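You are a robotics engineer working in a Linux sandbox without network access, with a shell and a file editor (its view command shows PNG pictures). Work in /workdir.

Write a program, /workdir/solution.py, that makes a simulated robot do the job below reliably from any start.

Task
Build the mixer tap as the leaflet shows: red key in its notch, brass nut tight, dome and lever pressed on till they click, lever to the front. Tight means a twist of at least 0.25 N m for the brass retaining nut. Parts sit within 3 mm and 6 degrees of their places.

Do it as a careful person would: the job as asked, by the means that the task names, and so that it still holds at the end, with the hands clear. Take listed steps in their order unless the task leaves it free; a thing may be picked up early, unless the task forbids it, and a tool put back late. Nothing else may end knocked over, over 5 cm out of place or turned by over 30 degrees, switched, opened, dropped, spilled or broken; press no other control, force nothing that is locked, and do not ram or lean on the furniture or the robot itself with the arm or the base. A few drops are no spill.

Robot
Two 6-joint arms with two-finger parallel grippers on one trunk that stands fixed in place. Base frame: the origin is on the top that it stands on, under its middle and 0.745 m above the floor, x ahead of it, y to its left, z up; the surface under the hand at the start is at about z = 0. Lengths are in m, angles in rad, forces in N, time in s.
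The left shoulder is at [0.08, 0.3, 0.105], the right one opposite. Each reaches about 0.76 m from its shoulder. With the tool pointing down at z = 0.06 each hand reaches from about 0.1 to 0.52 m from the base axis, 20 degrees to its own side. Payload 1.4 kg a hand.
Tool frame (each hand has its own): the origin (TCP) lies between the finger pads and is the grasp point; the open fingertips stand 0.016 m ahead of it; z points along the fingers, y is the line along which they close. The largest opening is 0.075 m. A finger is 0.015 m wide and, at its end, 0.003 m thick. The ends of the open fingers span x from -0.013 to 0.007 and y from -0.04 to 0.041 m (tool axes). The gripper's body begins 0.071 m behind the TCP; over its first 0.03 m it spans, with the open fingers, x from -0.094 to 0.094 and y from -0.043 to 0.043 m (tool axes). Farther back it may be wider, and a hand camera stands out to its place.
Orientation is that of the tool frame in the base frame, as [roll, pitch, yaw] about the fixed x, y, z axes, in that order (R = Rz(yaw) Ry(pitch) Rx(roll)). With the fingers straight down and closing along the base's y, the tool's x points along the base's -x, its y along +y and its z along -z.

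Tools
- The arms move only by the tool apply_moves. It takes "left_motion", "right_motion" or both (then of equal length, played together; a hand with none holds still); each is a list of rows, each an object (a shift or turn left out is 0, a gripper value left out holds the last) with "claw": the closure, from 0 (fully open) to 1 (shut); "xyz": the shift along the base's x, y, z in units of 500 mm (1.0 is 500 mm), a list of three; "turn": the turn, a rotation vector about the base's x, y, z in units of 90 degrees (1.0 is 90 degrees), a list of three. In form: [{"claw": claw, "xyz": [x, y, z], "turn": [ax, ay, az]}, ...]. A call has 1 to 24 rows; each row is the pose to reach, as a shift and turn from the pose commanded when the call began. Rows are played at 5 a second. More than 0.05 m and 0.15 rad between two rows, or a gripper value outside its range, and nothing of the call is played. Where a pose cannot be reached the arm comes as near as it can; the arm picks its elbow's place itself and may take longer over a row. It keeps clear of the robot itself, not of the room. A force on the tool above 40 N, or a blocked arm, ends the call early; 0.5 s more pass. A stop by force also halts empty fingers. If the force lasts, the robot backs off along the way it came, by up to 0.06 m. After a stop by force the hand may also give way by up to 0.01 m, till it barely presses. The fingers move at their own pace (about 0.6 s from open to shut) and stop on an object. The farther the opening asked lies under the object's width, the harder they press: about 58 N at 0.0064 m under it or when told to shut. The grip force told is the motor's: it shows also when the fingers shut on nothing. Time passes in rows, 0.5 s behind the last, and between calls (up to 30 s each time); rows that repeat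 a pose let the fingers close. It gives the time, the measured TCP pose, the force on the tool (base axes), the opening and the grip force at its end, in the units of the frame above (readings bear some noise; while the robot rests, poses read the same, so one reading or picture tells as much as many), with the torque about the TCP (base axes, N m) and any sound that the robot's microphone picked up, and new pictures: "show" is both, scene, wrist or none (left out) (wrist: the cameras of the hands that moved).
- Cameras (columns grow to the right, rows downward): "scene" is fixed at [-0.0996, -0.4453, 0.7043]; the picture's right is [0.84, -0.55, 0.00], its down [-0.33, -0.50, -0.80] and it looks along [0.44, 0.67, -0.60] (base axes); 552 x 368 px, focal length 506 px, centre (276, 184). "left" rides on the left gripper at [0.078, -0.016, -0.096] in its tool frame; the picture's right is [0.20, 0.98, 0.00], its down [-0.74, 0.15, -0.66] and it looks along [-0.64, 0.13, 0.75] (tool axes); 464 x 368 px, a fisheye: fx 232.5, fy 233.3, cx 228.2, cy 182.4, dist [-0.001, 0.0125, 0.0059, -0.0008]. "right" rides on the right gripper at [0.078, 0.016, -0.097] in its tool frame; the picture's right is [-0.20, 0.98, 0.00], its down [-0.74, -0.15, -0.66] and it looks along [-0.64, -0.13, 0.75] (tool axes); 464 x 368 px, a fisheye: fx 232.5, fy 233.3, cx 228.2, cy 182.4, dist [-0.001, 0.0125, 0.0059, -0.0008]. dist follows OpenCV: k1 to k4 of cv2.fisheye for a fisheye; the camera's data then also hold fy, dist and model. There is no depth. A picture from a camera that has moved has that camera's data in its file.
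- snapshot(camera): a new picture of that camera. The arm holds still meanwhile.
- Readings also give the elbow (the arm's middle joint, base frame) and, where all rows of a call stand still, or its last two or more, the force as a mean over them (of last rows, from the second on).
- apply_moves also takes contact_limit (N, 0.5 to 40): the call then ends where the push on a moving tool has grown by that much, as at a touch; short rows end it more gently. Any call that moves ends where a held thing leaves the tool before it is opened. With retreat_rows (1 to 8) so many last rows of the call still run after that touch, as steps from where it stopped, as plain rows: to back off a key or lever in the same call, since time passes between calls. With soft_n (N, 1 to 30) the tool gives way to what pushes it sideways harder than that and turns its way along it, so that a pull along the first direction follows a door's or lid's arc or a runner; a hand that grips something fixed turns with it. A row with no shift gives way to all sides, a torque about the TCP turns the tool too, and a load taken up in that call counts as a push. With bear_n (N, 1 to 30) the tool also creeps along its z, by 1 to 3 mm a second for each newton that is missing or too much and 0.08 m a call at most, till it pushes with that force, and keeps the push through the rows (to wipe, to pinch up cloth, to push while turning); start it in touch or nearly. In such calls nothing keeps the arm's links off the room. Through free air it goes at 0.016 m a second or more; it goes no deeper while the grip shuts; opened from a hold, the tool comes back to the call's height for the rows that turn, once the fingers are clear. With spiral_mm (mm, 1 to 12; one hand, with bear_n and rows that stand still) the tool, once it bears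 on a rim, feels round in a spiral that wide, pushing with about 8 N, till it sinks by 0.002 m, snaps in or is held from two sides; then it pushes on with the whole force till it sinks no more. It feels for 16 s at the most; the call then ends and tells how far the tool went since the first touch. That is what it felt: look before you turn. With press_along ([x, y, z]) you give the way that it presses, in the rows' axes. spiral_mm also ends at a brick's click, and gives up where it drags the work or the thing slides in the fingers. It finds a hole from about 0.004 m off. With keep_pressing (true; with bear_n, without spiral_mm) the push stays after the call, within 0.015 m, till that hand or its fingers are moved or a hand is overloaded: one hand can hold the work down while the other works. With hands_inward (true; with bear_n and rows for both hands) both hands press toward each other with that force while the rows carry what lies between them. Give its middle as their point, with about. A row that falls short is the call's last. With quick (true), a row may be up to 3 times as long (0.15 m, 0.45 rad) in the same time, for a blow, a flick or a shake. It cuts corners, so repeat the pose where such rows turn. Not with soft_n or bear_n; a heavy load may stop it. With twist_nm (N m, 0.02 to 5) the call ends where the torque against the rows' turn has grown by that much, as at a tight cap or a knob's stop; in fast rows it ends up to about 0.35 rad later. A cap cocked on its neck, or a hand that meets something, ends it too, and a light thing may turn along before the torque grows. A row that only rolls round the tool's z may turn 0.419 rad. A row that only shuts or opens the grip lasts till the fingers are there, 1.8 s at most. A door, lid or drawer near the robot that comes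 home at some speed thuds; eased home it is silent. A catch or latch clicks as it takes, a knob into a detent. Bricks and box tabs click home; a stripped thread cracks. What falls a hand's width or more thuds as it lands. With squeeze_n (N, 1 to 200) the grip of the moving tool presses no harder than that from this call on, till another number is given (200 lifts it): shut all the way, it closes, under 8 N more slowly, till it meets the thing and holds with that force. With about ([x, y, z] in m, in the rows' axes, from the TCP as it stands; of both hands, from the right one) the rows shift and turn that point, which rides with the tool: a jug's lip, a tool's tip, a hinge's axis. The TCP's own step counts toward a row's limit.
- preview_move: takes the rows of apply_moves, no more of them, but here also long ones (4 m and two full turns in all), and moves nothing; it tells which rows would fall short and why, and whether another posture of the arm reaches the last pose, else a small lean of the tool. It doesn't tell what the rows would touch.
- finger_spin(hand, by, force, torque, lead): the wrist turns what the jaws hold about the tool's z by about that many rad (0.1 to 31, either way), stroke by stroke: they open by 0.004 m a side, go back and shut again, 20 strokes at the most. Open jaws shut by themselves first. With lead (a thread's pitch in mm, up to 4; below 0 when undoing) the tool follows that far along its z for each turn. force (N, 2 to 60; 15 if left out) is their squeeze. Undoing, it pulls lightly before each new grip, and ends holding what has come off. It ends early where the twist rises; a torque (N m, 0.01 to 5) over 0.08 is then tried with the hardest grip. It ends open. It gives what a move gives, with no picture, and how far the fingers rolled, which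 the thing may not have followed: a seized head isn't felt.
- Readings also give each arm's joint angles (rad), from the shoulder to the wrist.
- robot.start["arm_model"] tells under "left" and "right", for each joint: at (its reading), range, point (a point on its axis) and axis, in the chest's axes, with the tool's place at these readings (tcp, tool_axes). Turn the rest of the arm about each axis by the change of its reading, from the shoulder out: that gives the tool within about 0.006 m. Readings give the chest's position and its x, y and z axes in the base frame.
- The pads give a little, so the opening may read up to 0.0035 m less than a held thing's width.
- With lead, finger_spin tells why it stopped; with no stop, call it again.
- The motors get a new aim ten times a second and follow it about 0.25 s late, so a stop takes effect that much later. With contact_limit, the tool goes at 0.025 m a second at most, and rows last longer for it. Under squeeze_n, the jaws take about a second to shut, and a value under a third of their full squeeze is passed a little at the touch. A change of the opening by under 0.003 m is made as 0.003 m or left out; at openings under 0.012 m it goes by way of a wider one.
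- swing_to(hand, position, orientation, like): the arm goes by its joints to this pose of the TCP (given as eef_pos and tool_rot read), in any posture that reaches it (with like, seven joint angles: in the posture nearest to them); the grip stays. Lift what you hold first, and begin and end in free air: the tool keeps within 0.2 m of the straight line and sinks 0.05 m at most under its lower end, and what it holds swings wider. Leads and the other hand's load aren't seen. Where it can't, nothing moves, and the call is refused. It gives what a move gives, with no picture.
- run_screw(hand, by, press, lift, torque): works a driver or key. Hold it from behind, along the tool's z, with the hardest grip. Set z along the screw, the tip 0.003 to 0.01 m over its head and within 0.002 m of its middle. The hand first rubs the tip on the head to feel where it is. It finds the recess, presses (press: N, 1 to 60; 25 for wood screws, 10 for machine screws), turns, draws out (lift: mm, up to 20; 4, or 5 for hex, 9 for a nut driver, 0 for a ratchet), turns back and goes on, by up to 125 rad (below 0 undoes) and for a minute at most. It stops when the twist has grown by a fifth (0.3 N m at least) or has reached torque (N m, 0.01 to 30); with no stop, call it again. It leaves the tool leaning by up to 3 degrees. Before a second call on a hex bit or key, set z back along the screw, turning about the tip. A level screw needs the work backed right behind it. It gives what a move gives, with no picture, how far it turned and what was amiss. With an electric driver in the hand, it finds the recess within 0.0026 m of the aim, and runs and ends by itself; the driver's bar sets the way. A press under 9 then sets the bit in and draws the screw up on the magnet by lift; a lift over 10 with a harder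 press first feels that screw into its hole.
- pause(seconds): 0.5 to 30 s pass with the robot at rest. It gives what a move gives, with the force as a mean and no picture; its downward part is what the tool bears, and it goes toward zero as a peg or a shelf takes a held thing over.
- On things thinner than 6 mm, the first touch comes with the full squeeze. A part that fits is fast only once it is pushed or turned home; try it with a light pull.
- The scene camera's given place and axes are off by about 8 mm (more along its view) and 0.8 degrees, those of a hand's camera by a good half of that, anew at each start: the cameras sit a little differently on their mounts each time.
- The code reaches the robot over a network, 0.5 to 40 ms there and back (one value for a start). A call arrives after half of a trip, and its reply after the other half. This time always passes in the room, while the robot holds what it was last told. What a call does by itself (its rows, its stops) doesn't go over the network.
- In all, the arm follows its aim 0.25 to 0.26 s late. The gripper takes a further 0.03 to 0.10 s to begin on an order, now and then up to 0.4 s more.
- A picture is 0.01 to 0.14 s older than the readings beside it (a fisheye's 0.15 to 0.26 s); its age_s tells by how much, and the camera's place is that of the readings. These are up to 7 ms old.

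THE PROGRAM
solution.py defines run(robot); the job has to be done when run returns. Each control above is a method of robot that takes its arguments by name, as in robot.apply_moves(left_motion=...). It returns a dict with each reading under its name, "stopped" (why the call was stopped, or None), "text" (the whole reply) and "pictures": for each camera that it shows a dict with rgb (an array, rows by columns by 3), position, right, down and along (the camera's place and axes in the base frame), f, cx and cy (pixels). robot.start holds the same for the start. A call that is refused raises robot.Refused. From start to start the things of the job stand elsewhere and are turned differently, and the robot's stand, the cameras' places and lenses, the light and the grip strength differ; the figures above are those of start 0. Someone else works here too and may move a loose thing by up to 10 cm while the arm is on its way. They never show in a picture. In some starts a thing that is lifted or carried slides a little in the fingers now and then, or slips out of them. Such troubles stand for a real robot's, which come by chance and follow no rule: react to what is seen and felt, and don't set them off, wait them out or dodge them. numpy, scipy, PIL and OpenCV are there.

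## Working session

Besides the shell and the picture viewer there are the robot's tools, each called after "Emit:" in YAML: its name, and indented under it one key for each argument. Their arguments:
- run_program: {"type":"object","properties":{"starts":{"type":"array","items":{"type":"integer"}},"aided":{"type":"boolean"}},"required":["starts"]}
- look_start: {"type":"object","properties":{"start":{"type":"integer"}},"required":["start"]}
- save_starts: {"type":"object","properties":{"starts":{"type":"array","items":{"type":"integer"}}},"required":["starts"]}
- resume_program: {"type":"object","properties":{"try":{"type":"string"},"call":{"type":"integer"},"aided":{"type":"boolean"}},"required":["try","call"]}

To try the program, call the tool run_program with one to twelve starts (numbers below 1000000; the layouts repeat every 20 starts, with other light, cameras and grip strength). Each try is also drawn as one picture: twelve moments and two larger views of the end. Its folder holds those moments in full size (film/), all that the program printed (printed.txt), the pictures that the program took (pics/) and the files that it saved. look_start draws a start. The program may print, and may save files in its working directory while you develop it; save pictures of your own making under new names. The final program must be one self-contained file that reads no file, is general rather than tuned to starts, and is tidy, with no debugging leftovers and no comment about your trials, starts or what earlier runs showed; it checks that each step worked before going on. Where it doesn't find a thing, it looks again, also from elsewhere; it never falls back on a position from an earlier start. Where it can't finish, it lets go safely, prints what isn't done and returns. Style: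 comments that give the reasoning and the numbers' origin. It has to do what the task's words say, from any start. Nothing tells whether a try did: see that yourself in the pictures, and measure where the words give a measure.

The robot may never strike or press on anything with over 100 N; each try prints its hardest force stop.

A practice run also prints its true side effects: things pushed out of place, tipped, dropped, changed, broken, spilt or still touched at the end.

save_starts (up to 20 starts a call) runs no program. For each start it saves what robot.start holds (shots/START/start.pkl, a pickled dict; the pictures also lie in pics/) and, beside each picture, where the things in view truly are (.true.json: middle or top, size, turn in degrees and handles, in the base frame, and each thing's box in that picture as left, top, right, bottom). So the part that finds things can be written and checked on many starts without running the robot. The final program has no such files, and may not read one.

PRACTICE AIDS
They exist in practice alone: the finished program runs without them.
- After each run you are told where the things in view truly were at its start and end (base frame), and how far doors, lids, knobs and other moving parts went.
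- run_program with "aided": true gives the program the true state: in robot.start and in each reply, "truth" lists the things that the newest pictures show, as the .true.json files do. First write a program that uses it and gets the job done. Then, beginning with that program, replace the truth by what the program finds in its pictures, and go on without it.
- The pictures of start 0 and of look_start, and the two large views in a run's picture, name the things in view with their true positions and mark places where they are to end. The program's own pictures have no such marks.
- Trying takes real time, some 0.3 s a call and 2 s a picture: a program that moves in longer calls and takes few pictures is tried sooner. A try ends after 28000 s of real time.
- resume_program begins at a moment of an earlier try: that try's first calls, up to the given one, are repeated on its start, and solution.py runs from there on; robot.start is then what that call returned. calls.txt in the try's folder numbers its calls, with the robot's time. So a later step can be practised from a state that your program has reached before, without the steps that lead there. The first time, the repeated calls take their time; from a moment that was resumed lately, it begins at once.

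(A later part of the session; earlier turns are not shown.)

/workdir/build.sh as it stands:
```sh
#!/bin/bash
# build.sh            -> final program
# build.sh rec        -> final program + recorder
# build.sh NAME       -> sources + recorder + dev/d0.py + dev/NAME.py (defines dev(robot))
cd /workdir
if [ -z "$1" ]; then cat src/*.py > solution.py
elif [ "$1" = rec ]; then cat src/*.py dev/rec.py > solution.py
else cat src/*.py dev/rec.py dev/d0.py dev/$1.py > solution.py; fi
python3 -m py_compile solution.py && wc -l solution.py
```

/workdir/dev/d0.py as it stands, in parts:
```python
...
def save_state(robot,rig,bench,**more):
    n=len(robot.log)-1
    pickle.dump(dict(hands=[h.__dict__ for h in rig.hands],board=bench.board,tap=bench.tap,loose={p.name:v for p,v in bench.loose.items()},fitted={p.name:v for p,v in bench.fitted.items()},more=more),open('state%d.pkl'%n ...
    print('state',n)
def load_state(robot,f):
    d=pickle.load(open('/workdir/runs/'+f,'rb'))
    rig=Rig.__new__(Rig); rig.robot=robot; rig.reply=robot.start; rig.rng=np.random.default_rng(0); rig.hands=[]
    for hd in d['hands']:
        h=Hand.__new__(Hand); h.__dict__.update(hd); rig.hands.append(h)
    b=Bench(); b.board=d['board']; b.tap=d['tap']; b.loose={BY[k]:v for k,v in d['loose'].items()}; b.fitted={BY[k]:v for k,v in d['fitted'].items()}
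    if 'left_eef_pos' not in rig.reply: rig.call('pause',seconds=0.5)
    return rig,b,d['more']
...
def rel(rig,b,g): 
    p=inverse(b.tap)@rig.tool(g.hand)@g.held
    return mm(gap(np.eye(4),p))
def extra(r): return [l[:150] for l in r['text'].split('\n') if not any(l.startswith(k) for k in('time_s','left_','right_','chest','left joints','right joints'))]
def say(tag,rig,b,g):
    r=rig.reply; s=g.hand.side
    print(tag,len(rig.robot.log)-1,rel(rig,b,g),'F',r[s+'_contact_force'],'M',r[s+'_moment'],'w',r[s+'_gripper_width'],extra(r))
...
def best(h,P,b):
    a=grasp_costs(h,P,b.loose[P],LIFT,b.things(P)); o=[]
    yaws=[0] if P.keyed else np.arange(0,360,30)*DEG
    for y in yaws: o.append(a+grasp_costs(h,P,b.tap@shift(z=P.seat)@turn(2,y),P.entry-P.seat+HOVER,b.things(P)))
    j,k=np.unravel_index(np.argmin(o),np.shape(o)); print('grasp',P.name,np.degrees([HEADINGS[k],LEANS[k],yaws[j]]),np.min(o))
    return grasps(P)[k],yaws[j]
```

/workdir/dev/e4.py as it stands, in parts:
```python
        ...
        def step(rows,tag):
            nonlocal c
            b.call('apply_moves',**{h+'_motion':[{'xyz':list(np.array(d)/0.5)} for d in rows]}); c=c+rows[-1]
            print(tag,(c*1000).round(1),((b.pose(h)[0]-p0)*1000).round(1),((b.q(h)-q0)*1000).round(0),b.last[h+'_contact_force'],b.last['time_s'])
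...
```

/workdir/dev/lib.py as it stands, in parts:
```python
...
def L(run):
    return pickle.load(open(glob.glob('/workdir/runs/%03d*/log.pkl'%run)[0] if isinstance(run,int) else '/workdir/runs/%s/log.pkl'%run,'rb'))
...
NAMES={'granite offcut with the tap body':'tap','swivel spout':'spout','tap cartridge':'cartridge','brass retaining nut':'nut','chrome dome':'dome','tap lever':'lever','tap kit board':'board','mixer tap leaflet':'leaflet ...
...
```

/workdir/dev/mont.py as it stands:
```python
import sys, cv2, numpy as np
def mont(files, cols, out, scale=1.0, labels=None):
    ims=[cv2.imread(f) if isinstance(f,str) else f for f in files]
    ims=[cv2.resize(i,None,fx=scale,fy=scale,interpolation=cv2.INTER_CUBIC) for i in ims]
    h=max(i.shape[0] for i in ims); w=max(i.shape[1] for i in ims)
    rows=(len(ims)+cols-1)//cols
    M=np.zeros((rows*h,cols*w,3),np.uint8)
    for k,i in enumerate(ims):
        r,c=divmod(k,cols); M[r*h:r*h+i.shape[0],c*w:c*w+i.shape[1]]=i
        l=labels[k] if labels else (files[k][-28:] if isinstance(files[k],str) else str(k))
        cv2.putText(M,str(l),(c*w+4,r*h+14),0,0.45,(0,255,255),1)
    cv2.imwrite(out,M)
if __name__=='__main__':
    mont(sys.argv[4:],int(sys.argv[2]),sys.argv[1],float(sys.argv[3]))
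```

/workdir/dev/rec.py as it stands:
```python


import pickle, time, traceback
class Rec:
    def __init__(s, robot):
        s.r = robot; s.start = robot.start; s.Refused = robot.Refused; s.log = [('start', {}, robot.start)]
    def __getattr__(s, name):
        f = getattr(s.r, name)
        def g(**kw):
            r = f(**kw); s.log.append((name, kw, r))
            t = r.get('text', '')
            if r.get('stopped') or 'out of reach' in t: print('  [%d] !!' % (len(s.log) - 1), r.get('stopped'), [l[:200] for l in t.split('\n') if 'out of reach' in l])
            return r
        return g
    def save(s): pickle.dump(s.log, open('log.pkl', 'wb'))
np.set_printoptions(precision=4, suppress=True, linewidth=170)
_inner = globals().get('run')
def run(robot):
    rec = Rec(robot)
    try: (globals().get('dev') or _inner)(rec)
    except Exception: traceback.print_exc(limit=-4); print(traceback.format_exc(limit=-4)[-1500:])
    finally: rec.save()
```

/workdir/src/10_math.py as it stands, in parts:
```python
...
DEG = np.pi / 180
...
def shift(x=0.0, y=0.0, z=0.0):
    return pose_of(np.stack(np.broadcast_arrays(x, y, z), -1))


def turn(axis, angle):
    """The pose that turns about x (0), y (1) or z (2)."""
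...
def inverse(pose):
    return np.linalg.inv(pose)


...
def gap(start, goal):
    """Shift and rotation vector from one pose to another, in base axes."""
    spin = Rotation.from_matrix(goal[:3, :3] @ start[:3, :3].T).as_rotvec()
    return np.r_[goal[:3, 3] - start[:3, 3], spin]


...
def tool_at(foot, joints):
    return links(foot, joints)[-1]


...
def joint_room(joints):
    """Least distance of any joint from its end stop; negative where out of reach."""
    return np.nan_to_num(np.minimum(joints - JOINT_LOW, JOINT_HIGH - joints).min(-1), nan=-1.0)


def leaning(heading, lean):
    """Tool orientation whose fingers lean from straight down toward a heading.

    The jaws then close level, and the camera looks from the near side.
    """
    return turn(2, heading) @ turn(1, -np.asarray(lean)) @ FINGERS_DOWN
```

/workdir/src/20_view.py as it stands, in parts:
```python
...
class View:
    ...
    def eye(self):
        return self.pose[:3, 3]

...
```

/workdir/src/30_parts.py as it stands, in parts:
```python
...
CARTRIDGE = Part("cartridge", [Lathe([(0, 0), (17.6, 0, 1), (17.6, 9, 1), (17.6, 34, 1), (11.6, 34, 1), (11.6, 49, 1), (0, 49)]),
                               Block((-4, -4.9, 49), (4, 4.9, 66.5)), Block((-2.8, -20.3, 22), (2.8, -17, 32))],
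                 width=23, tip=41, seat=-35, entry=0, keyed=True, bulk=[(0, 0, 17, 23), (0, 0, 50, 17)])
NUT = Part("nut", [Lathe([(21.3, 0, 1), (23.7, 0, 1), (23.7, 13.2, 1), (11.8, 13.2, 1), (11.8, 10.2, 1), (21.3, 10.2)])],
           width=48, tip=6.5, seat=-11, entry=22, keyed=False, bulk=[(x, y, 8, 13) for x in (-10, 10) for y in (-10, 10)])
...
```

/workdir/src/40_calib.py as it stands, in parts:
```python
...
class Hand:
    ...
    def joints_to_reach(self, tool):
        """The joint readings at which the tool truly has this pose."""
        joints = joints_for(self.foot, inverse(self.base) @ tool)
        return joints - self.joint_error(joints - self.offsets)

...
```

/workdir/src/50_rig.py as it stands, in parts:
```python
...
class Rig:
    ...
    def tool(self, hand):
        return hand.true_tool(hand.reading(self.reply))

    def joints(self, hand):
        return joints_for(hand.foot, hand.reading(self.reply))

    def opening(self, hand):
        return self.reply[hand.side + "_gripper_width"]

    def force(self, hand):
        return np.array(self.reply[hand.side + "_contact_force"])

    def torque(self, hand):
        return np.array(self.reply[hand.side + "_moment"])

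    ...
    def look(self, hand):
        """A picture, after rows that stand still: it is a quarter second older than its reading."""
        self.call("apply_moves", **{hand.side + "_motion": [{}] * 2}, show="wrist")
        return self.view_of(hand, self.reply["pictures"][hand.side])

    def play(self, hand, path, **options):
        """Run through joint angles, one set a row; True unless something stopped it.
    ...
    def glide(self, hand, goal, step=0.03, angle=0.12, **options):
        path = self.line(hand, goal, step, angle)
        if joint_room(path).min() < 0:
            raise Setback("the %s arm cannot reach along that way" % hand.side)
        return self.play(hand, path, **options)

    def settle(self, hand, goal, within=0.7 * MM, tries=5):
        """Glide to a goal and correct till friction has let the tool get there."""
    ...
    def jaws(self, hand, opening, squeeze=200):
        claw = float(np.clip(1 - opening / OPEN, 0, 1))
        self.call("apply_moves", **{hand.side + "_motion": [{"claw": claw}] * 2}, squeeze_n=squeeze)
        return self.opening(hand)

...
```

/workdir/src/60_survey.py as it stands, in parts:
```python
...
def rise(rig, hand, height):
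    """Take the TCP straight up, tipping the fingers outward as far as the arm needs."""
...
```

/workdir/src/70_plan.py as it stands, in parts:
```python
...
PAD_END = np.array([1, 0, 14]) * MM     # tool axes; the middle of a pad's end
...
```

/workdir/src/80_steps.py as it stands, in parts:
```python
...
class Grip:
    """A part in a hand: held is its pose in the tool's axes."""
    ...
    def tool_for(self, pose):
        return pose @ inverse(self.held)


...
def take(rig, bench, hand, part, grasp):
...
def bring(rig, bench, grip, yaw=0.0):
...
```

View /workdir/viz/a.png

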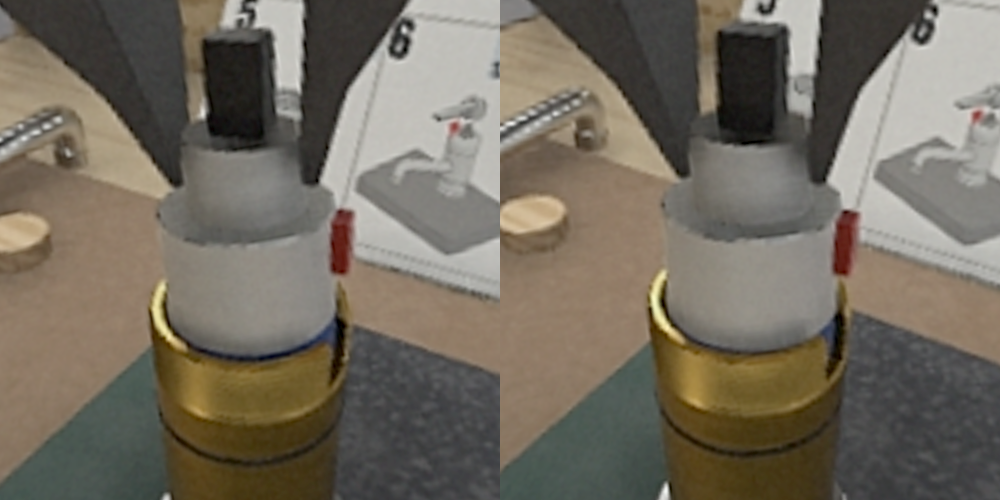

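```bash
cd /workdir && cat > /tmp/v.py <<'E'
exec(open('/workdir/dev/lib.py').read())
for run in (12,13,11):
  log=L(run); last={}
  for i,l in enumerate(log):
    for t in l[2].get('truth',[]):
        n=NAMES.get(t['name'])
        if n in('tap','cartridge'):
            s=str([t['centre'],t['yaw'],t.get('tilt'),t.get('foot_top_z')])
            if last.get(n)!=s: print(run,i,n,s)
            last[n]=s
print([t for t in log[-1][2].get('truth',[]) ][:3])
E
OMP_NUM_THREADS=1 python3 /tmp/v.py | cut -c1-900
```

```text
12 0 tap [[0.277, 0.084, 0.078], 2.0, 0, [0.011, 0.144]]
12 0 cartridge [[0.431, -0.067, 0.043], -99.0, 0, [0.009, 0.076]]
12 53 cartridge [[0.432, -0.067, 0.043], -99.0, 0, [0.009, 0.076]]
12 56 tap [[0.277, 0.084, 0.078], 3.0, 0, [0.011, 0.144]]
12 58 tap [[0.279, 0.087, 0.078], 2.0, 0, [0.011, 0.144]]
12 67 cartridge [[0.433, -0.067, 0.043], -100.0, 0, [0.009, 0.077]]
12 68 cartridge [[0.433, -0.066, 0.097], -100.0, 1, [0.063, 0.131]]
12 70 cartridge [[0.272, 0.128, 0.2], -1.0, 1, [0.165, 0.234]]
12 71 cartridge [[0.272, 0.128, 0.199], -1.0, 1, [0.165, 0.234]]
12 72 cartridge [[0.276, 0.127, 0.185], -1.0, 1, [0.151, 0.219]]
12 73 cartridge [[0.278, 0.13, 0.187], -1.0, 1, [0.153, 0.221]]
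12 74 cartridge [[0.278, 0.129, 0.187], -1.0, 1, [0.153, 0.221]]
12 75 cartridge [[0.278, 0.129, 0.186], -1.0, 1, [0.152, 0.22]]
12 76 cartridge [[0.277, 0.13, 0.181], -1.0, 1, [0.146, 0.215]]
12 77 cartridge [[0.278, 0.13, 0.18], -2.0, 1, [0.146, 0.214]]
12 79 tap [[0.28, 0.087, 0.078], 2.0, 0, [0.011, 0.144]]
12 79 cartridge [[0.279, 0.131, 0.156], -3.0, 2, [0.122, 0.191]]
12 81 tap [[0.28, 0.087, 0.077], 2.0, 0, [0.011, 0.144]]
12 81 cartridge [[0.279, 0.131, 0.156], 0.0, 3, [0.121, 0.191]]
12 82 cartridge [[0.279, 0.131, 0.154], -9.0, 3, [0.119, 0.189]]
12 83 cartridge [[0.279, 0.131, 0.153], -7.0, 3, [0.118, 0.188]]
12 84 cartridge [[0.279, 0.131, 0.153], -7.0, 4, [0.118, 0.188]]
12 86 tap [[0.28, 0.087, 0.078], 2.0, 0, [0.011, 0.144]]
13 0 tap [[0.279, 0.087, 0.078], 2.0, 0, [0.011, 0.144]]
13 0 cartridge [[0.278, 0.13, 0.18], -2.0, 1, [0.146, 0.214]]
13 1 cartridge [[0.279, 0.131, 0.18], 15.0, 1, [0.146, 0.214]]
13 2 cartridge [[0.28, 0.13, 0.178], 15.0, 1, [0.144, 0.212]]
13 3 cartridge [[0.279, 0.131, 0.174], 15.0, 1, [0.14, 0.208]]
13 6 cartridge [[0.278, 0.132, 0.174], 15.0, 2, [0.139, 0.208]]
13 7 cartridge [[0.278, 0.132, 0.173], 15.0, 2, [0.139, 0.208]]
13 8 tap [[0.279, 0.087, 0.077], 2.0, 0, [0.011, 0.144]]
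13 8 cartridge [[0.279, 0.132, 0.172], 15.0, 2, [0.137, 0.206]]
13 9 cartridge [[0.279, 0.132, 0.171], 15.0, 2, [0.137, 0.206]]
13 10 cartridge [[0.279, 0.131, 0.169], 15.0, 2, [0.135, 0.204]]
13 11 cartridge [[0.279, 0.132, 0.169], 15.0, 2, [0.135, 0.204]]
13 12 tap [[0.28, 0.087, 0.077], 2.0, 0, [0.011, 0.144]]
13 12 cartridge [[0.279, 0.132, 0.169], 15.0, 3, [0.135, 0.204]]
13 13 cartridge [[0.279, 0.132, 0.169], 15.0, 3, [0.134, 0.204]]
13 14 cartridge [[0.279, 0.132, 0.169], 14.0, 3, [0.134, 0.204]]
13 15 cartridge [[0.279, 0.132, 0.169], 14.0, 3, [0.134, 0.203]]
13 16 cartridge [[0.279, 0.132, 0.168], 14.0, 3, [0.133, 0.203]]
13 17 cartridge [[0.28, 0.132, 0.167], 14.0, 4, [0.132, 0.203]]
13 18 cartridge [[0.28, 0.132, 0.167], 14.0, 4, [0.131, 0.202]]
13 19 cartridge [[0.28, 0.132, 0.165], 13.0, 5, [0.129, 0.2]]
13 20 cartridge [[0.28, 0.132, 0.164], 13.0, 5, [0.129, 0.2]]
13 21 cartridge [[0.28, 0.132, 0.164], 13.0, 5, [0.128, 0.2]]
13 22 cartridge [[0.281, 0.132, 0.164], 13.0, 5, [0.128, 0.2]]
13 24 cartridge [[0.281, 0.132, 0.164], 13.0, 5, [0.128, 0.199]]
13 26 cartridge [[0.281, 0.131, 0.164], 13.0, 5, [0.128, 0.199]]
13 28 tap [[0.28, 0.087, 0.078], 2.0, 0, [0.011, 0.144]]
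13 28 cartridge [[0.281, 0.131, 0.163], 13.0, 5, [0.128, 0.199]]
13 32 cartridge [[0.281, 0.131, 0.163], 14.0, 5, [0.128, 0.199]]
11 0 tap [[0.277, 0.084, 0.078], 2.0, 0, [0.011, 0.144]]
11 0 cartridge [[0.431, -0.067, 0.043], -99.0, 0, [0.009, 0.076]]
11 1 tap [[0.277, 0.084, 0.077], 2.0, 0, [0.011, 0.144]]
11 10 tap [[0.277, 0.084, 0.078], 2.0, 0, [0.011, 0.144]]
11 23 cartridge [[0.431, -0.067, 0.043], -99.0, 0, [0.009, 0.077]]
11 24 cartridge [[0.431, -0.067, 0.043], -98.0, 0, [0.009, 0.076]]
11 25 cartridge [[0.432, -0.066, 0.043], -99.0, 0, [0.009, 0.077]]
11 26 cartridge [[0.431, -0.064, 0.096], -99.0, 1, [0.062, 0.13]]
11 28 cartridge [[0.276, 0.127, 0.2], -2.0, 1, [0.166, 0.234]]
11 30 cartridge [[0.273, 0.127, 0.186], -1.0, 1, [0.152, 0.22]]
11 31 cartridge [[0.273, 0.127, 0.187], -1.0, 1, [0.153, 0.221]]
11 32 cartridge [[0.273, 0.128, 0.187], -1.0, 1, [0.153, 0.221]]
11 34 cartridge [[0.272, 0.128, 0.18], -1.0, 1, [0.146, 0.214]]
11 35 cartridge [[0.273, 0.127, 0.181], -1.0, 1, [0.147, 0.215]]
11 36 cartridge [[0.274, 0.127, 0.182], -2.0, 1, [0.147, 0.216]]
11 37 cartridge [[0.274, 0.127, 0.181], -2.0, 1, [0.147, 0.215]]
11 42 cartridge [[0.275, 0.128, 0.157], -2.0, 2, [0.122, 0.191]]
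[{'name': 'granite offcut with the tap body', 'centre': [0.277, 0.084, 0.078], 'size': [0.25, 0.17, 0.133], 'yaw': 2.0, 'tilt': 0, 'foot_top_z': [0.011, 0.144]}, {'name': 'swivel spout', 'centre': [0.28, 0.048, 0.113], 'size': [0.051, 0.213, 0.091], 'yaw': 3.0, 'tilt': 2, 'foot_top_z': [0.064, 0.162]}, {'name': 'tap cartridge', 'centre': [0.275, 0.128, 0.157], 'size': [0.035, 0.038, 0.067], 'yaw': -2.0, 'tilt': 2, 'foot_top_z': [0.122, 0.191]}]
```

```bash
cd /workdir
cat >> dev/d0.py <<'E'
def tr(robot,name):
    for t in robot.log[-1][2].get('truth',[]):
        if NAMES.get(t['name'])==name: return (t['centre'],t['yaw'],t['tilt'],t['foot_top_z'])
def lower(rig,b,g,z1,yaw=0,step=.003,stall=4,quiet=False):
    h=g.hand; n=0
    depth=lambda:(inverse(b.tap)@rig.tool(h)@g.held)[2,3]
    while depth()>z1+.001 and n<stall:
        z=depth()
        if not rig.glide(h,g.tool_for(b.tap@shift(z=max(z-step,z1-.001))@turn(2,yaw))): break
        n=n+1 if z-depth()<0.25*step else 0
        if not quiet: print(len(rig.robot.log)-1,rel(rig,b,g),'F',rig.force(h),tr(rig.robot,g.part.name))
E
cat > dev/m4.py <<'E'
def dev(robot):
    rig,b,more=load_state(robot,'012_start2/state78.pkl'); h=rig.hands[0]; g=Grip(h,CARTRIDGE,more['held'])
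    lower(rig,b,g,-.035)
    rig.look(h)
    rig.jaws(h,.04); rig.look(h); print(tr(robot,'cartridge'))
E
./build.sh m4
```

```text
1166 solution.py
```

Emit:
resume_program:
  try: "012_start2"
  call: 78
  aided: true

```text
start 2: the program ran to its end; ended at 165 s after 13 calls; force stops 0; side effects: none; picture: runs/014_start2/film.png
truly, at the start (base frame, m): granite offcut with the tap body middle [0.277, 0.084, 0.078], turned 2.0 degrees; swivel spout middle [0.415, 0.421, 0.034], turned 94.0 degrees; tap cartridge middle [0.431, -0.067, 0.043], turned -99.0 degrees; brass retaining nut middle [0.405, -0.19, 0.016], turned -90.0 degrees; chrome dome middle [0.305, -0.19, 0.023], turned -90.0 degrees; tap lever middle [0.294, -0.1, 0.025], turned -90.0 degrees; tap kit board middle [0.335, 0.11, 0.032], turned -90.0 degrees; mixer tap leaflet middle [0.599, 0.114, 0.133], turned -88.0 degrees
truly, at the end (base frame, m): granite offcut with the tap body middle [0.279, 0.087, 0.078], turned 2.0 degrees; swivel spout middle [0.412, 0.42, 0.034], turned 92.0 degrees; tap cartridge middle [0.278, 0.13, 0.161], turned -2.0 degrees; brass retaining nut middle [0.405, -0.19, 0.016], turned -90.0 degrees; chrome dome middle [0.305, -0.19, 0.023], turned -90.0 degrees; tap lever middle [0.295, -0.1, 0.025], turned -90.0 degrees; tap kit board middle [0.335, 0.11, 0.032], turned -90.0 degrees; mixer tap leaflet middle [0.599, 0.114, 0.133], turned -88.0 degrees
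1 [ 0.2 -0.7  1.6 -0.   0.  -0.1] F [-0.5 -1.4 -0.5] ([0.278, 0.129, 0.178], -2.0, 1, [0.144, 0.212])
2 [ 0.2  0.3 -2.2  0.1  0.   0. ] F [ 0.7 -0.4  0.6] ([0.278, 0.13, 0.174], -2.0, 1, [0.14, 0.208])
3 [-0.5  0.1 -4.9 -0.   0.  -0.1] F [ 1.1 -1.7  0.7] ([0.278, 0.131, 0.171], -2.0, 1, [0.137, 0.205])
4 [ 0.2  0.8 -7.9 -0.1 -0.1  0. ] F [ 1.3 -0.8  1.5] ([0.278, 0.131, 0.168], -2.0, 1, [0.134, 0.202])
5 [  0.    0.6 -11.5  -0.    0.    0. ] F [ 0.  -1.6  0.9] ([0.278, 0.131, 0.165], -2.0, 1, [0.131, 0.199])
6 [  0.4   0.5 -14.   -0.1   0.   -0.1] F [ 1.2 -2.8  1.3] ([0.278, 0.13, 0.162], -2.0, 1, [0.128, 0.196])
7 [ -0.1   0.  -14.5   0.1  -0.3   0. ] F [ 0.6 -2.5  2. ] ([0.278, 0.13, 0.162], -1.0, 1, [0.128, 0.196])
8 [  0.4   0.4 -14.8   0.1  -0.3  -0. ] F [ 1.1 -1.7  5.2] ([0.278, 0.13, 0.162], -2.0, 1, [0.128, 0.196])
9 [  0.2   0.2 -15.2  -0.4  -0.5   0. ] F [ 0.1 -1.   3.5] ([0.278, 0.13, 0.162], -2.0, 1, [0.128, 0.196])
10 [  0.8   0.3 -15.6  -0.5  -0.4  -0. ] F [-0.9 -0.1  5.1] ([0.278, 0.13, 0.161], -2.0, 1, [0.127, 0.196])
([0.278, 0.13, 0.161], -2.0, 1, [0.127, 0.195])
```

```bash
cd /workdir && cat >> dev/d0.py <<'E'
KP=np.array([80,80,80,10,10,10.])
def jac(foot,q):
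    T=tool_at(foot,q); return np.column_stack([gap(T,tool_at(foot,q+1e-6*e))/1e-6 for e in np.eye(6)])
def bend(rig,b,g,F):
    h=g.hand; t=rig.tool(h); f=-b.tap[:3,2]*F; at=(t@g.held)[:3,3]-t[:3,3]
    return jac(h.foot,rig.joints(h)).T@np.r_[f,np.cross(at,f)]/KP
def push(rig,b,g,z1,yaw=0,fmax=25,dF=2.5,step=.001,F=0):
    h=g.hand; depth=lambda:(inverse(b.tap)@rig.tool(h)@g.held)[2,3]; moving=False; n=0
    while depth()>z1 and n<2:
        z=depth(); more=0 if moving or F>=fmax else dF; F+=more
        q=h.joints_to_reach(g.tool_for(b.tap@shift(z=z-step*(1+moving))@turn(2,yaw)))+bend(rig,b,g,more)
        if not rig.play(h,[q]): break
        moving=z-depth()>.001; n=n+1 if F>=fmax and not moving else 0
        print(len(rig.robot.log)-1,F,rel(rig,b,g),'F',rig.force(h),'room %.2f'%joint_room(rig.joints(h)),tr(rig.robot,g.part.name))
    return F
E
cat > dev/m4.py <<'E'
def dev(robot):
    rig,b,more=load_state(robot,'012_start2/state78.pkl'); h=rig.hands[0]; g=Grip(h,CARTRIDGE,more['held'])
    y=4*DEG
    rig.settle(h,g.tool_for(b.tap@shift(z=.003)@turn(2,y)))
    lower(rig,b,g,-.014,y,quiet=True)
    rig.look(h); print(bend(rig,b,g,10)*57.3)
    F=push(rig,b,g,-.04,y)
    rig.look(h)
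    rig.play(h,[rig.joints(h)-bend(rig,b,g,F)]); say('relaxed',rig,b,g)
    rig.jaws(h,.04); rig.look(h); print(tr(robot,'cartridge')); say('open',rig,b,g)
E
./build.sh m4
```

```text
1186 solution.py
```

Emit:
resume_program:
  try: "012_start2"
  call: 78
  aided: true

```text
start 2: the program ran to its end; ended at 176 s after 30 calls; force stops 0; side effects: tap cartridge is still touched; picture: runs/015_start2/film.png
truly, at the start (base frame, m): granite offcut with the tap body middle [0.277, 0.084, 0.078], turned 2.0 degrees; swivel spout middle [0.415, 0.421, 0.034], turned 94.0 degrees; tap cartridge middle [0.431, -0.067, 0.043], turned -99.0 degrees; brass retaining nut middle [0.405, -0.19, 0.016], turned -90.0 degrees; chrome dome middle [0.305, -0.19, 0.023], turned -90.0 degrees; tap lever middle [0.294, -0.1, 0.025], turned -90.0 degrees; tap kit board middle [0.335, 0.11, 0.032], turned -90.0 degrees; mixer tap leaflet middle [0.599, 0.114, 0.133], turned -88.0 degrees
truly, at the end (base frame, m): granite offcut with the tap body middle [0.28, 0.087, 0.077], turned 2.0 degrees; swivel spout middle [0.412, 0.42, 0.034], turned 92.0 degrees; tap cartridge middle [0.279, 0.13, 0.143], turned 2.0 degrees; brass retaining nut middle [0.405, -0.19, 0.016], turned -90.0 degrees; chrome dome middle [0.305, -0.19, 0.023], turned -90.0 degrees; tap lever middle [0.295, -0.1, 0.025], turned -90.0 degrees; tap kit board middle [0.335, 0.11, 0.032], turned -90.0 degrees; mixer tap leaflet middle [0.599, 0.114, 0.133], turned -88.0 degrees
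0.5   0.3 -22.3   0.1   0.2   4. ] F [-3.1  0.1 11.8] room 0.31 ([0.279, 0.131, 0.156], 2.0, 1, [0.122, 0.19])
18 12.5 [ -1.1   0.1 -26.    0.2   0.5   3.8] F [-0.9 -0.4 13.6] room 0.32 ([0.279, 0.13, 0.153], 2.0, 1, [0.119, 0.187])
19 12.5 [ -0.9   0.1 -29.1   0.2  -0.    3.8] F [-1.2  0.  11.3] room 0.34 ([0.279, 0.131, 0.149], 2.0, 0, [0.116, 0.183])
20 12.5 [ -0.9   0.5 -30.5   0.3   0.1   3.7] F [-2.5 -1.1 13.5] room 0.34 ([0.279, 0.13, 0.148], 2.0, 0, [0.114, 0.182])
21 12.5 [ -0.8   0.7 -33.2   0.1   0.1   3.9] F [-2.  -0.2 13.2] room 0.35 ([0.279, 0.13, 0.145], 2.0, 1, [0.111, 0.179])
22 12.5 [ -0.8   0.7 -34.7   0.1   0.2   4. ] F [-3.  -0.4 13.2] room 0.36 ([0.279, 0.13, 0.144], 2.0, 1, [0.11, 0.178])
23 12.5 [ -0.8   0.4 -35.8  -0.2  -0.1   4.1] F [-3.2 -0.6 14.9] room 0.37 ([0.279, 0.131, 0.143], 2.0, 1, [0.109, 0.177])
24 12.5 [ -0.8   0.4 -36.   -0.2  -0.1   4. ] F [-3.  -1.1 15.9] room 0.37 ([0.279, 0.131, 0.143], 2.0, 1, [0.109, 0.177])
25 15.0 [ -1.1   0.1 -37.   -0.2   0.    4. ] F [-3.2  0.4 20.5] room 0.37 ([0.279, 0.13, 0.143], 2.0, 1, [0.109, 0.177])
26 15.0 [ -0.9   0.3 -38.9   0.3   0.2   4.1] F [-3.2  0.  21. ] room 0.37 ([0.279, 0.13, 0.143], 2.0, 0, [0.109, 0.177])
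27 15.0 [ -0.9   0.7 -39.4   0.4   0.3   4.1] F [-5.1 -0.5 22.2] room 0.37 ([0.279, 0.13, 0.143], 2.0, 0, [0.109, 0.177])
28 17.5 [ -1.9   1.1 -41.5   0.    0.2   4. ] F [-5.1  0.4 23.3] room 0.38 ([0.279, 0.13, 0.143], 2.0, 0, [0.109, 0.177])
Traceback (most recent call last):
  File "solution.py", line 772, in call
    self.reply = getattr(self.robot, name)(**arguments)
                 ~~~~~~~~~~~~~~~~~~~~~~~~~^^^^^^^^^^^^^
  File "solution.py", line 1078, in g
    r = f(**kw); s.log.append((name, kw, r))
Refused: row 1 steps farther than a row can; nothing moved
Traceback (most recent call last):
  File "solution.py", line 772, in call
    self.reply = getattr(self.robot, name)(**arguments)
                 ~~~~~~~~~~~~~~~~~~~~~~~~~^^^^^^^^^^^^^
  File "solution.py", line 1078, in g
    r = f(**kw); s.log.append((name, kw, r))
Refused: row 1 steps farther than a row can; nothing moved
```

```bash
cd /workdir && head -3 runs/011_start2/calls.txt | cut -c1-200; wc -l runs/011_start2/calls.txt; tail -5 runs/011_start2/calls.txt | cut -c1-200; ls runs/011_start2; head -12 runs/015_start2/printed.txt | cut -c1-150; python3 -c "
import pickle
l=pickle.load(open('runs/015_start2/log.pkl','rb'))
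print([(r[2].get('left_grip_force'),r[2].get('left_gripper_width')) for r in l][::3])"
```

```text
1 2.2 s apply_moves
2 4.7 s apply_moves
3 6.6 s apply_moves
99 runs/011_start2/calls.txt
95 119.7 s snapshot
96 120.8 s apply_moves
97 120.8 s snapshot
98 127.1 s apply_moves
99 127.2 s snapshot
calls.txt
film
film.png
log.pkl
pics
printed.txt
solution.py
state11.pkl
state41.pkl
state43.pkl
[ 0.0028  1.8346  2.1597  3.2383 -2.1133 -0.1134]
10 2.5 [ -0.7  -0.2 -15.1  -0.1  -0.    3.8] F [ 2.  -0.8  2.7] room 0.29 ([0.278, 0.131, 0.162], 2.0, 1, [0.128, 0.196])
11 5.0 [ -1.6  -0.8 -15.7  -0.1   0.2   3.8] F [0.2 0.7 5.2] room 0.29 ([0.278, 0.131, 0.162], 2.0, 1, [0.128, 0.196])
12 7.5 [ -1.7  -0.4 -17.8   0.4   0.4   3.8] F [-1.2  2.4  3.3] room 0.29 ([0.278, 0.131, 0.16], 2.0, 1, [0.126, 0.194])
13 7.5 [ -0.7   0.4 -19.4   0.    0.3   4.2] F [ 0.5 -3.   9.3] room 0.30 ([0.278, 0.131, 0.158], 2.0, 1, [0.124, 0.192])
14 7.5 [ -0.6   0.3 -20.5   0.1   0.2   4. ] F [-0.8 -0.9  9.1] room 0.30 ([0.278, 0.131, 0.157], 2.0, 1, [0.123, 0.191])
15 7.5 [ -0.7   0.1 -20.8  -0.4  -0.3   4. ] F [-0.5 -0.1  9.1] room 0.31 ([0.278, 0.131, 0.157], 2.0, 1, [0.123, 0.191])
16 10.0 [ -0.6   0.2 -22.   -0.1   0.2   4. ] F [-1.9 -1.2 14. ] room 0.31 ([0.279, 0.131, 0.156], 2.0, 1, [0.122, 0.19])
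17 10.0 [ -0.5   0.3 -22.3   0.1   0.2   4. ] F [-3.1  0.1 11.8] room 0.31 ([0.279, 0.131, 0.156], 2.0, 1, [0.122, 0.19])
18 12.5 [ -1.1   0.1 -26.    0.2   0.5   3.8] F [-0.9 -0.4 13.6] room 0.32 ([0.279, 0.13, 0.153], 2.0, 1, [0.119, 0.187])
19 12.5 [ -0.9   0.1 -29.1   0.2  -0.    3.8] F [-1.2  0.  11.3] room 0.34 ([0.279, 0.131, 0.149], 2.0, 0, [0.116, 0.183])
20 12.5 [ -0.9   0.5 -30.5   0.3   0.1   3.7] F [-2.5 -1.1 13.5] room 0.34 ([0.279, 0.13, 0.148], 2.0, 0, [0.114, 0.182])
[(54.5, 0.0218), (55.1, 0.0218), (55.3, 0.0218), (55.0, 0.0218), (54.7, 0.0218), (55.6, 0.0218), (55.0, 0.0218), (55.1, 0.0218), (54.9, 0.0218), (54.6, 0.0218)]
```

```bash
cd /workdir
cat >> dev/d0.py <<'E'
def relax(rig,b,g,F):
    h=g.hand; d=bend(rig,b,g,F); n=int(np.abs(d).max()/.05)+1
    rig.play(h,rig.joints(h)-d*np.linspace(0,1,n+1)[1:,None])
E
cat > dev/m4.py <<'E'
def dev(robot):
    rig,b,more=load_state(robot,'011_start2/state41.pkl'); h=rig.hands[0]; g=Grip(h,CARTRIDGE,more['held'])
    y=3.5*DEG
    rig.settle(h,g.tool_for(b.tap@shift(z=.003)@turn(2,y)))
    lower(rig,b,g,-.014,y,quiet=True)
    F=push(rig,b,g,-.0355,y)
    relax(rig,b,g,F)
    rig.jaws(h,.04); b.fitted[CARTRIDGE]=shift(z=-.035); rise(rig,h,.21); print(tr(robot,'cartridge'))
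    G,y=best(h,NUT,b); g=take(rig,b,h,NUT,G); bring(rig,b,g,y); say('over',rig,b,g)
    save_state(robot,rig,b,held=g.held,yaw=y)
    lower(rig,b,g,-.012,y)
    rig.look(h)
    save_state(robot,rig,b,held=g.held,yaw=y)
E
./build.sh m4
```

```text
1192 solution.py
```

Emit:
resume_program:
  try: "011_start2"
  call: 97
  aided: true

```text
start 2: the program ran to its end; ended at 181 s after 63 calls; force stops 0; side effects: tap nut is still touched; picture: runs/016_start2/film.png
truly, at the start (base frame, m): granite offcut with the tap body middle [0.277, 0.084, 0.078], turned 2.0 degrees; swivel spout middle [0.415, 0.421, 0.034], turned 94.0 degrees; tap cartridge middle [0.431, -0.067, 0.043], turned -99.0 degrees; brass retaining nut middle [0.405, -0.19, 0.016], turned -90.0 degrees; chrome dome middle [0.305, -0.19, 0.023], turned -90.0 degrees; tap lever middle [0.294, -0.1, 0.025], turned -90.0 degrees; tap kit board middle [0.335, 0.11, 0.032], turned -90.0 degrees; mixer tap leaflet middle [0.599, 0.114, 0.133], turned -88.0 degrees
truly, at the end (base frame, m): granite offcut with the tap body middle [0.277, 0.084, 0.077], turned 2.0 degrees; swivel spout middle [0.279, 0.047, 0.113], turned 2.0 degrees; tap cartridge middle [0.275, 0.127, 0.143], turned 3.0 degrees; brass retaining nut middle [0.275, 0.129, 0.147], turned -88.0 degrees; chrome dome middle [0.305, -0.19, 0.023], turned -90.0 degrees; tap lever middle [0.294, -0.1, 0.025], turned -90.0 degrees; tap kit board middle [0.335, 0.11, 0.032], turned -90.0 degrees; mixer tap leaflet middle [0.599, 0.114, 0.133], turned -88.0 degrees
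.149], 3.0, 1, [0.114, 0.183])
20 12.5 [ -0.1   0.2 -33.9  -0.1  -0.1   3.4] F [-0.5 -1.8 13.1] room 0.35 ([0.275, 0.127, 0.146], 3.0, 1, [0.112, 0.18])
21 12.5 [  0.1   0.3 -35.3  -0.   -0.1   3.3] F [-1.1 -0.3 13.7] room 0.35 ([0.275, 0.127, 0.145], 3.0, 1, [0.111, 0.179])
22 12.5 [ -0.1   0.1 -37.1  -0.1   0.    3.4] F [-0.5  0.1 12.7] room 0.36 ([0.275, 0.127, 0.143], 3.0, 1, [0.109, 0.177])
([0.275, 0.127, 0.143], 3.0, 1, [0.109, 0.177])
grasp nut [ 45.  33. 270.] 5.351294062851284
  see nut [-0.1 -1.3  3.9  0.   0.   0. ] 0.67
  see nut [ 0.1  0.5 -0.2  0.   0.   0. ] 0.5
  see nut [ 0.1  0.6 -0.4  0.   0.   0. ] 0.45
  width 0.0481 [ 1.1 -0.4  0.5  0.2 -0.   0.1]
  held [ 0.8  0.4 -0.1 -0.  -1.2  0. ] 0.62
  tap [ 0.6 -0.4 -0.3  0.   0.3 -0.3] 0.54
  tap [-0.7 -0.9 -0.4  0.   0.1 -0.2] 0.55
  tap [ 0.4 -0.2 -0.4 -0.1  0.  -0. ] 0.55
over 48 [  0.1   0.1  26.4   0.1   0.1 -90.2] F [0.5, -0.9, -0.5] M [0.01, -0.01, 0.02] w 0.0481 []
state 48
49 [  0.8  -0.2  23.3   0.1   0.1 -90. ] F [ 0.3 -0.2  2.6] ([0.278, 0.127, 0.174], -88.0, 1, [0.166, 0.181])
50 [ -0.3   0.1  19.5   0.2  -0.2 -90.1] F [ 2.  -2.3  2.7] ([0.277, 0.127, 0.169], -88.0, 1, [0.162, 0.177])
51 [ -0.   -0.5  17.2   0.1  -0.1 -90. ] F [-0.7  1.2 -1.5] ([0.277, 0.127, 0.167], -88.0, 1, [0.16, 0.175])
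52 [ -0.7   0.3  13.1   0.1   0.1 -90. ] F [ 1.3 -0.5  1.2] ([0.277, 0.127, 0.163], -88.0, 1, [0.156, 0.171])
53 [  1.1   0.1   9.8  -0.2  -0.  -89.7] F [ 0.1 -1.5  0.6] ([0.278, 0.127, 0.16], -88.0, 1, [0.152, 0.167])
54 [ -0.6  -0.5   8.4  -0.2   0.1 -89.9] F [0.6 0.4 0.3] ([0.277, 0.127, 0.158], -88.0, 1, [0.151, 0.166])
55 [  0.1   0.3   5.1  -0.1  -0.2 -90. ] F [-0.8 -0.8  2.8] ([0.277, 0.127, 0.155], -88.0, 1, [0.148, 0.163])
56 [ -1.4   0.5   3.8   0.   -0.  -90.1] F [-1.4  2.3 -1. ] ([0.276, 0.128, 0.154], -88.0, 1, [0.147, 0.161])
57 [ -1.4   0.8   3.4   0.    0.1 -90.1] F [-0.6  1.3  3.9] ([0.276, 0.128, 0.154], -88.0, 1, [0.146, 0.161])
58 [ -1.7   1.6  -3.4   0.1   0.7 -90. ] F [-2.1  2.   3.3] ([0.275, 0.129, 0.147], -88.0, 0, [0.14, 0.154])
59 [ -1.8   1.4  -3.7  -0.    0.1 -90. ] F [-0.6  2.1  7.7] ([0.275, 0.129, 0.147], -88.0, 0, [0.14, 0.154])
60 [ -1.5   1.6  -4.   -0.    0.1 -90. ] F [-3.8  3.4  6.8] ([0.275, 0.129, 0.147], -88.0, 0, [0.14, 0.154])
61 [ -1.6   1.4  -4.1  -0.    0.1 -90. ] F [-4.8  4.   9.3] ([0.275, 0.129, 0.147], -88.0, 0, [0.14, 0.154])
62 [ -1.4   1.6  -4.4   0.1  -0.6 -89.9] F [-4.7  5.5 10.8] ([0.275, 0.129, 0.147], -88.0, 0, [0.14, 0.154])
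state 63
```

```bash
cd /workdir && cat > dev/m4.py <<'E'
def dev(robot):
    rig,b,more=load_state(robot,'016_start2/state63.pkl'); h=rig.hands[0]; g=Grip(h,NUT,more['held'])
    b.tap=b.tap@shift(-.0018,.0018)
    rig.glide(h,shift(z=.006)@rig.tool(h)); say('eased',rig,b,g)
    hs=np.arange(-180,180,2.5)*DEG
    def tool(z,hd,lean): return b.tap@shift(z=z+NUT.tip)@leaning(hd,lean)@shift(*-PAD_END)
    for lean in (5,10,15,20,25,30):
        ok=joint_room(h.joints_to_reach(tool(-.004,hs,lean*DEG)))>.07
        print(lean,np.degrees(hs[ok][[0,-1]]) if ok.any() else None,ok.sum()*2.5)
    lean=15*DEG; ok=hs[joint_room(h.joints_to_reach(tool(-.004,hs,lean)))>.09]; a,e=ok[-1],ok[0]
    z=-.004
    for k in range(6):
        rig.jaws(h,.062)
        now=inverse(b.tap)@rig.tool(h); h0=np.arctan2(-now[0,1],now[1,1]); l0=np.arccos(-now[2,2])
        n=int(abs(a-h0)/.12)+4
        rig.play(h,h.joints_to_reach(tool(z,np.linspace(h0,a,n)[1:],np.linspace(l0,lean,n)[1:])))
        rig.settle(h,tool(z,a,lean)); rig.jaws(h,0); g.held=inverse(rig.tool(h))@b.tap@shift(z=z)
        say('grip',rig,b,g)
        n=int(abs(a-e)/.12)+2
        rig.play(h,h.joints_to_reach(tool(z-.002,np.linspace(a,e,n)[1:],lean)),twist_nm=.5)
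        say('turned',rig,b,g); print(tr(robot,'nut'))
    rig.look(h); save_state(robot,rig,b,held=g.held)
E
./build.sh m4
```

```text
1201 solution.py
```

Emit:
resume_program:
  try: "016_start2"
  call: 160
  aided: true

```text
start 2: the program ran to its end; ended at 283 s after 48 calls; force stops 0; side effects: tap nut is still touched; picture: runs/017_start2/film.png
truly, at the start (base frame, m): granite offcut with the tap body middle [0.277, 0.084, 0.078], turned 2.0 degrees; swivel spout middle [0.415, 0.421, 0.034], turned 94.0 degrees; tap cartridge middle [0.431, -0.067, 0.043], turned -99.0 degrees; brass retaining nut middle [0.405, -0.19, 0.016], turned -90.0 degrees; chrome dome middle [0.305, -0.19, 0.023], turned -90.0 degrees; tap lever middle [0.294, -0.1, 0.025], turned -90.0 degrees; tap kit board middle [0.335, 0.11, 0.032], turned -90.0 degrees; mixer tap leaflet middle [0.599, 0.114, 0.133], turned -88.0 degrees
truly, at the end (base frame, m): granite offcut with the tap body middle [0.277, 0.084, 0.078], turned 2.0 degrees; swivel spout middle [0.279, 0.047, 0.113], turned 2.0 degrees; tap cartridge middle [0.275, 0.127, 0.143], turned 3.0 degrees; brass retaining nut middle [0.275, 0.129, 0.143], turned -113.0 degrees; chrome dome middle [0.305, -0.19, 0.023], turned -90.0 degrees; tap lever middle [0.294, -0.1, 0.025], turned -90.0 degrees; tap kit board middle [0.335, 0.11, 0.032], turned -90.0 degrees; mixer tap leaflet middle [0.599, 0.114, 0.133], turned -88.0 degrees
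eased 1 [  0.4  -0.5  -4.1  -0.   -0.  -89.8] F [-5.6, 5.7, 4.0] M [0.01, -0.03, -0.03] w 0.0481 []
5 [-160.    77.5] 240.0
10 [-147.5   62.5] 212.5
15 [-140.   55.] 197.5
20 [-135.    47.5] 185.0
25 [-130.   45.] 177.5
30 [-127.5   42.5] 172.5
grip 7 [-0.  0. -4.  0. -0.  0.] F [-0.4, -0.2, 0.5] M [-0.35, -0.27, 0.0] w 0.0481 []
turned 9 [  1.1  -0.   -5.1  -0.2   0.4 175.5] F [-2.7, 1.0, 0.9] M [0.01, -0.02, 0.08] w 0.0481 []
([0.275, 0.129, 0.146], 88.0, 0, [0.14, 0.153])
grip 14 [ 0. -0. -4. -0. -0.  0.] F [-2.1, 3.1, -0.7] M [-0.15, 0.02, -0.09] w 0.0481 []
turned 16 [ -0.2  -0.9  -4.9  -0.9   0.4 175.8] F [0.0, 0.3, 0.1] M [0.2, 0.36, 0.08] w 0.0481 []
([0.275, 0.129, 0.146], -96.0, 0, [0.139, 0.152])
grip 23 [-0. -0. -4. -0. -0.  0.] F [0.4, 0.2, -1.1] M [-0.03, 0.01, -0.03] w 0.0478 []
turned 25 [  0.2   0.1  -5.1  -1.3   1.6 175.9] F [0.1, -0.3, 0.5] M [0.29, 0.36, 0.08] w 0.0478 []
([0.275, 0.129, 0.145], 80.0, 0, [0.138, 0.152])
grip 31 [ 0.  0. -4. -0.  0. -0.] F [0.1, -0.3, -0.1] M [-0.23, -0.12, 0.05] w 0.0478 []
turned 33 [ -0.1  -1.1  -5.1  -0.8  -0.1 175.3] F [-1.8, 1.7, 0.6] M [-0.22, -0.06, 0.06] w 0.0476 []
([0.275, 0.129, 0.144], -105.0, 0, [0.137, 0.151])
grip 38 [ 0.  0. -4. -0.  0. -0.] F [-0.3, -0.6, -0.1] M [0.0, -0.01, 0.04] w 0.0476 []
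turned 40 [  0.3  -0.6  -5.2  -0.9   0.1 175.3] F [-4.0, 2.5, 0.5] M [-0.19, -0.11, 0.1] w 0.0476 []
([0.275, 0.129, 0.143], 71.0, 0, [0.137, 0.15])
grip 45 [ 0. -0. -4. -0.  0.  0.] F [1.6, 0.7, 0.5] M [-0.05, 0.06, -0.01] w 0.0481 []
turned 47 [  0.8  -0.6  -5.3  -0.7   0.8 175.5] F [-2.5, 0.4, 0.2] M [-0.02, 0.14, 0.03] w 0.0481 []
([0.275, 0.129, 0.143], -113.0, 0, [0.136, 0.149])
state 48
```

```bash
cd /workdir && cat > dev/m4.py <<'E'
def dev(robot):
    rig,b,more=load_state(robot,'017_start2/state48.pkl'); h=rig.hands[0]; g=Grip(h,NUT,more['held'])
    hs=np.arange(-180,180,2.5)*DEG
    def tool(z,hd,lean): return b.tap@shift(z=z+NUT.tip)@leaning(hd,lean)@shift(*-PAD_END)
    lean=15*DEG; ok=hs[joint_room(h.joints_to_reach(tool(-.004,hs,lean)))>.09]; a,e=ok[-1],ok[0]
    z=-.008
    for k in range(8):
        rig.jaws(h,.062)
        now=inverse(b.tap)@rig.tool(h); h0=np.arctan2(-now[0,1],now[1,1]); l0=np.arccos(-now[2,2])
        n=int(abs(a-h0)/.12)+4
        rig.play(h,h.joints_to_reach(tool(z,np.linspace(h0,a,n)[1:],np.linspace(l0,lean,n)[1:])))
        rig.settle(h,tool(z,a,lean)); rig.jaws(h,0); g.held=inverse(rig.tool(h))@b.tap@shift(z=z)
        say('grip',rig,b,g)
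        n=int(abs(a-e)/.12)+2
        ok=rig.play(h,h.joints_to_reach(tool(z-.001,np.linspace(a,e,n)[1:],lean)),twist_nm=.3)
        say('turned',rig,b,g); print(tr(robot,'nut'))
        if not ok: break
        z=max(z-.0007,-.011)
    rig.look(h); save_state(robot,rig,b,held=g.held)
E
./build.sh m4; wc -l runs/017_start2/calls.txt
```

```text
1198 solution.py
208 runs/017_start2/calls.txt
```

Emit:
resume_program:
  try: "017_start2"
  call: 208
  aided: true

```text
start 2: the program ran to its end; ended at 324 s after 21 calls; force stops 0; side effects: tap nut is still touched; picture: runs/018_start2/film.png
truly, at the start (base frame, m): granite offcut with the tap body middle [0.277, 0.084, 0.078], turned 2.0 degrees; swivel spout middle [0.415, 0.421, 0.034], turned 94.0 degrees; tap cartridge middle [0.431, -0.067, 0.043], turned -99.0 degrees; brass retaining nut middle [0.405, -0.19, 0.016], turned -90.0 degrees; chrome dome middle [0.305, -0.19, 0.023], turned -90.0 degrees; tap lever middle [0.294, -0.1, 0.025], turned -90.0 degrees; tap kit board middle [0.335, 0.11, 0.032], turned -90.0 degrees; mixer tap leaflet middle [0.599, 0.114, 0.133], turned -88.0 degrees
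truly, at the end (base frame, m): granite offcut with the tap body middle [0.277, 0.084, 0.078], turned 2.0 degrees; swivel spout middle [0.279, 0.047, 0.113], turned 2.0 degrees; tap cartridge middle [0.276, 0.127, 0.143], turned 2.0 degrees; brass retaining nut middle [0.275, 0.129, 0.141], turned -94.0 degrees; chrome dome middle [0.305, -0.19, 0.023], turned -90.0 degrees; tap lever middle [0.294, -0.1, 0.025], turned -90.0 degrees; tap kit board middle [0.335, 0.11, 0.032], turned -90.0 degrees; mixer tap leaflet middle [0.599, 0.114, 0.133], turned -88.0 degrees
grip 8 [ 0. -0. -8. -0. -0. -0.] F [0.6, -0.6, 1.9] M [-0.07, 0.07, 0.0] w 0.0481 []
turned 10 [ -0.   -0.9  -9.1  -0.7   0.2 175.6] F [-1.0, 1.2, 0.6] M [0.05, 0.21, 0.08] w 0.0481 []
([0.275, 0.129, 0.142], 63.0, 0, [0.135, 0.149])
grip 19 [-0.  -0.  -8.7 -0.  -0.  -0. ] F [-0.3, -0.8, 1.7] M [-0.04, -0.01, 0.01] w 0.0481 []
  [20] !! stopped in row 24 (left hand): the torque grew by the amount asked; the commanded pose is now the measured one []
turned 20 [   1.    -0.9   -9.3    0.9    0.4 -155.9] F [2.1, -0.3, 0.7] M [-0.04, 0.27, -0.15] w 0.0481 ['stopped in row 24 (left hand): the torque grew by the amount asked; the commanded pose is now the measured one']
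([0.275, 0.129, 0.141], -94.0, 0, [0.134, 0.148])
state 21
```

```bash
cd /workdir && cat > dev/m4.py <<'E'
def dev(robot):
    rig,b,more=load_state(robot,'018_start2/state21.pkl'); h=rig.hands[0]; g=Grip(h,NUT,more['held'])
    for k in range(14):
        t=rig.tool(h); at=(t@g.held)[:3,3]-t[:3,3]
        d=jac(h.foot,rig.joints(h)).T@np.r_[0,0,0,0,0,-.2]/KP
        q=h.joints_to_reach(b.tap@turn(2,-1*DEG)@inverse(b.tap)@t)+d
        rig.play(h,[q]*3)
        print(rel(rig,b,g),rig.force(h),rig.torque(h),rig.opening(h),tr(robot,'nut'),extra(rig.reply))
E
./build.sh m4; wc -l runs/018_start2/calls.txt
```

```text
1187 solution.py
229 runs/018_start2/calls.txt
```

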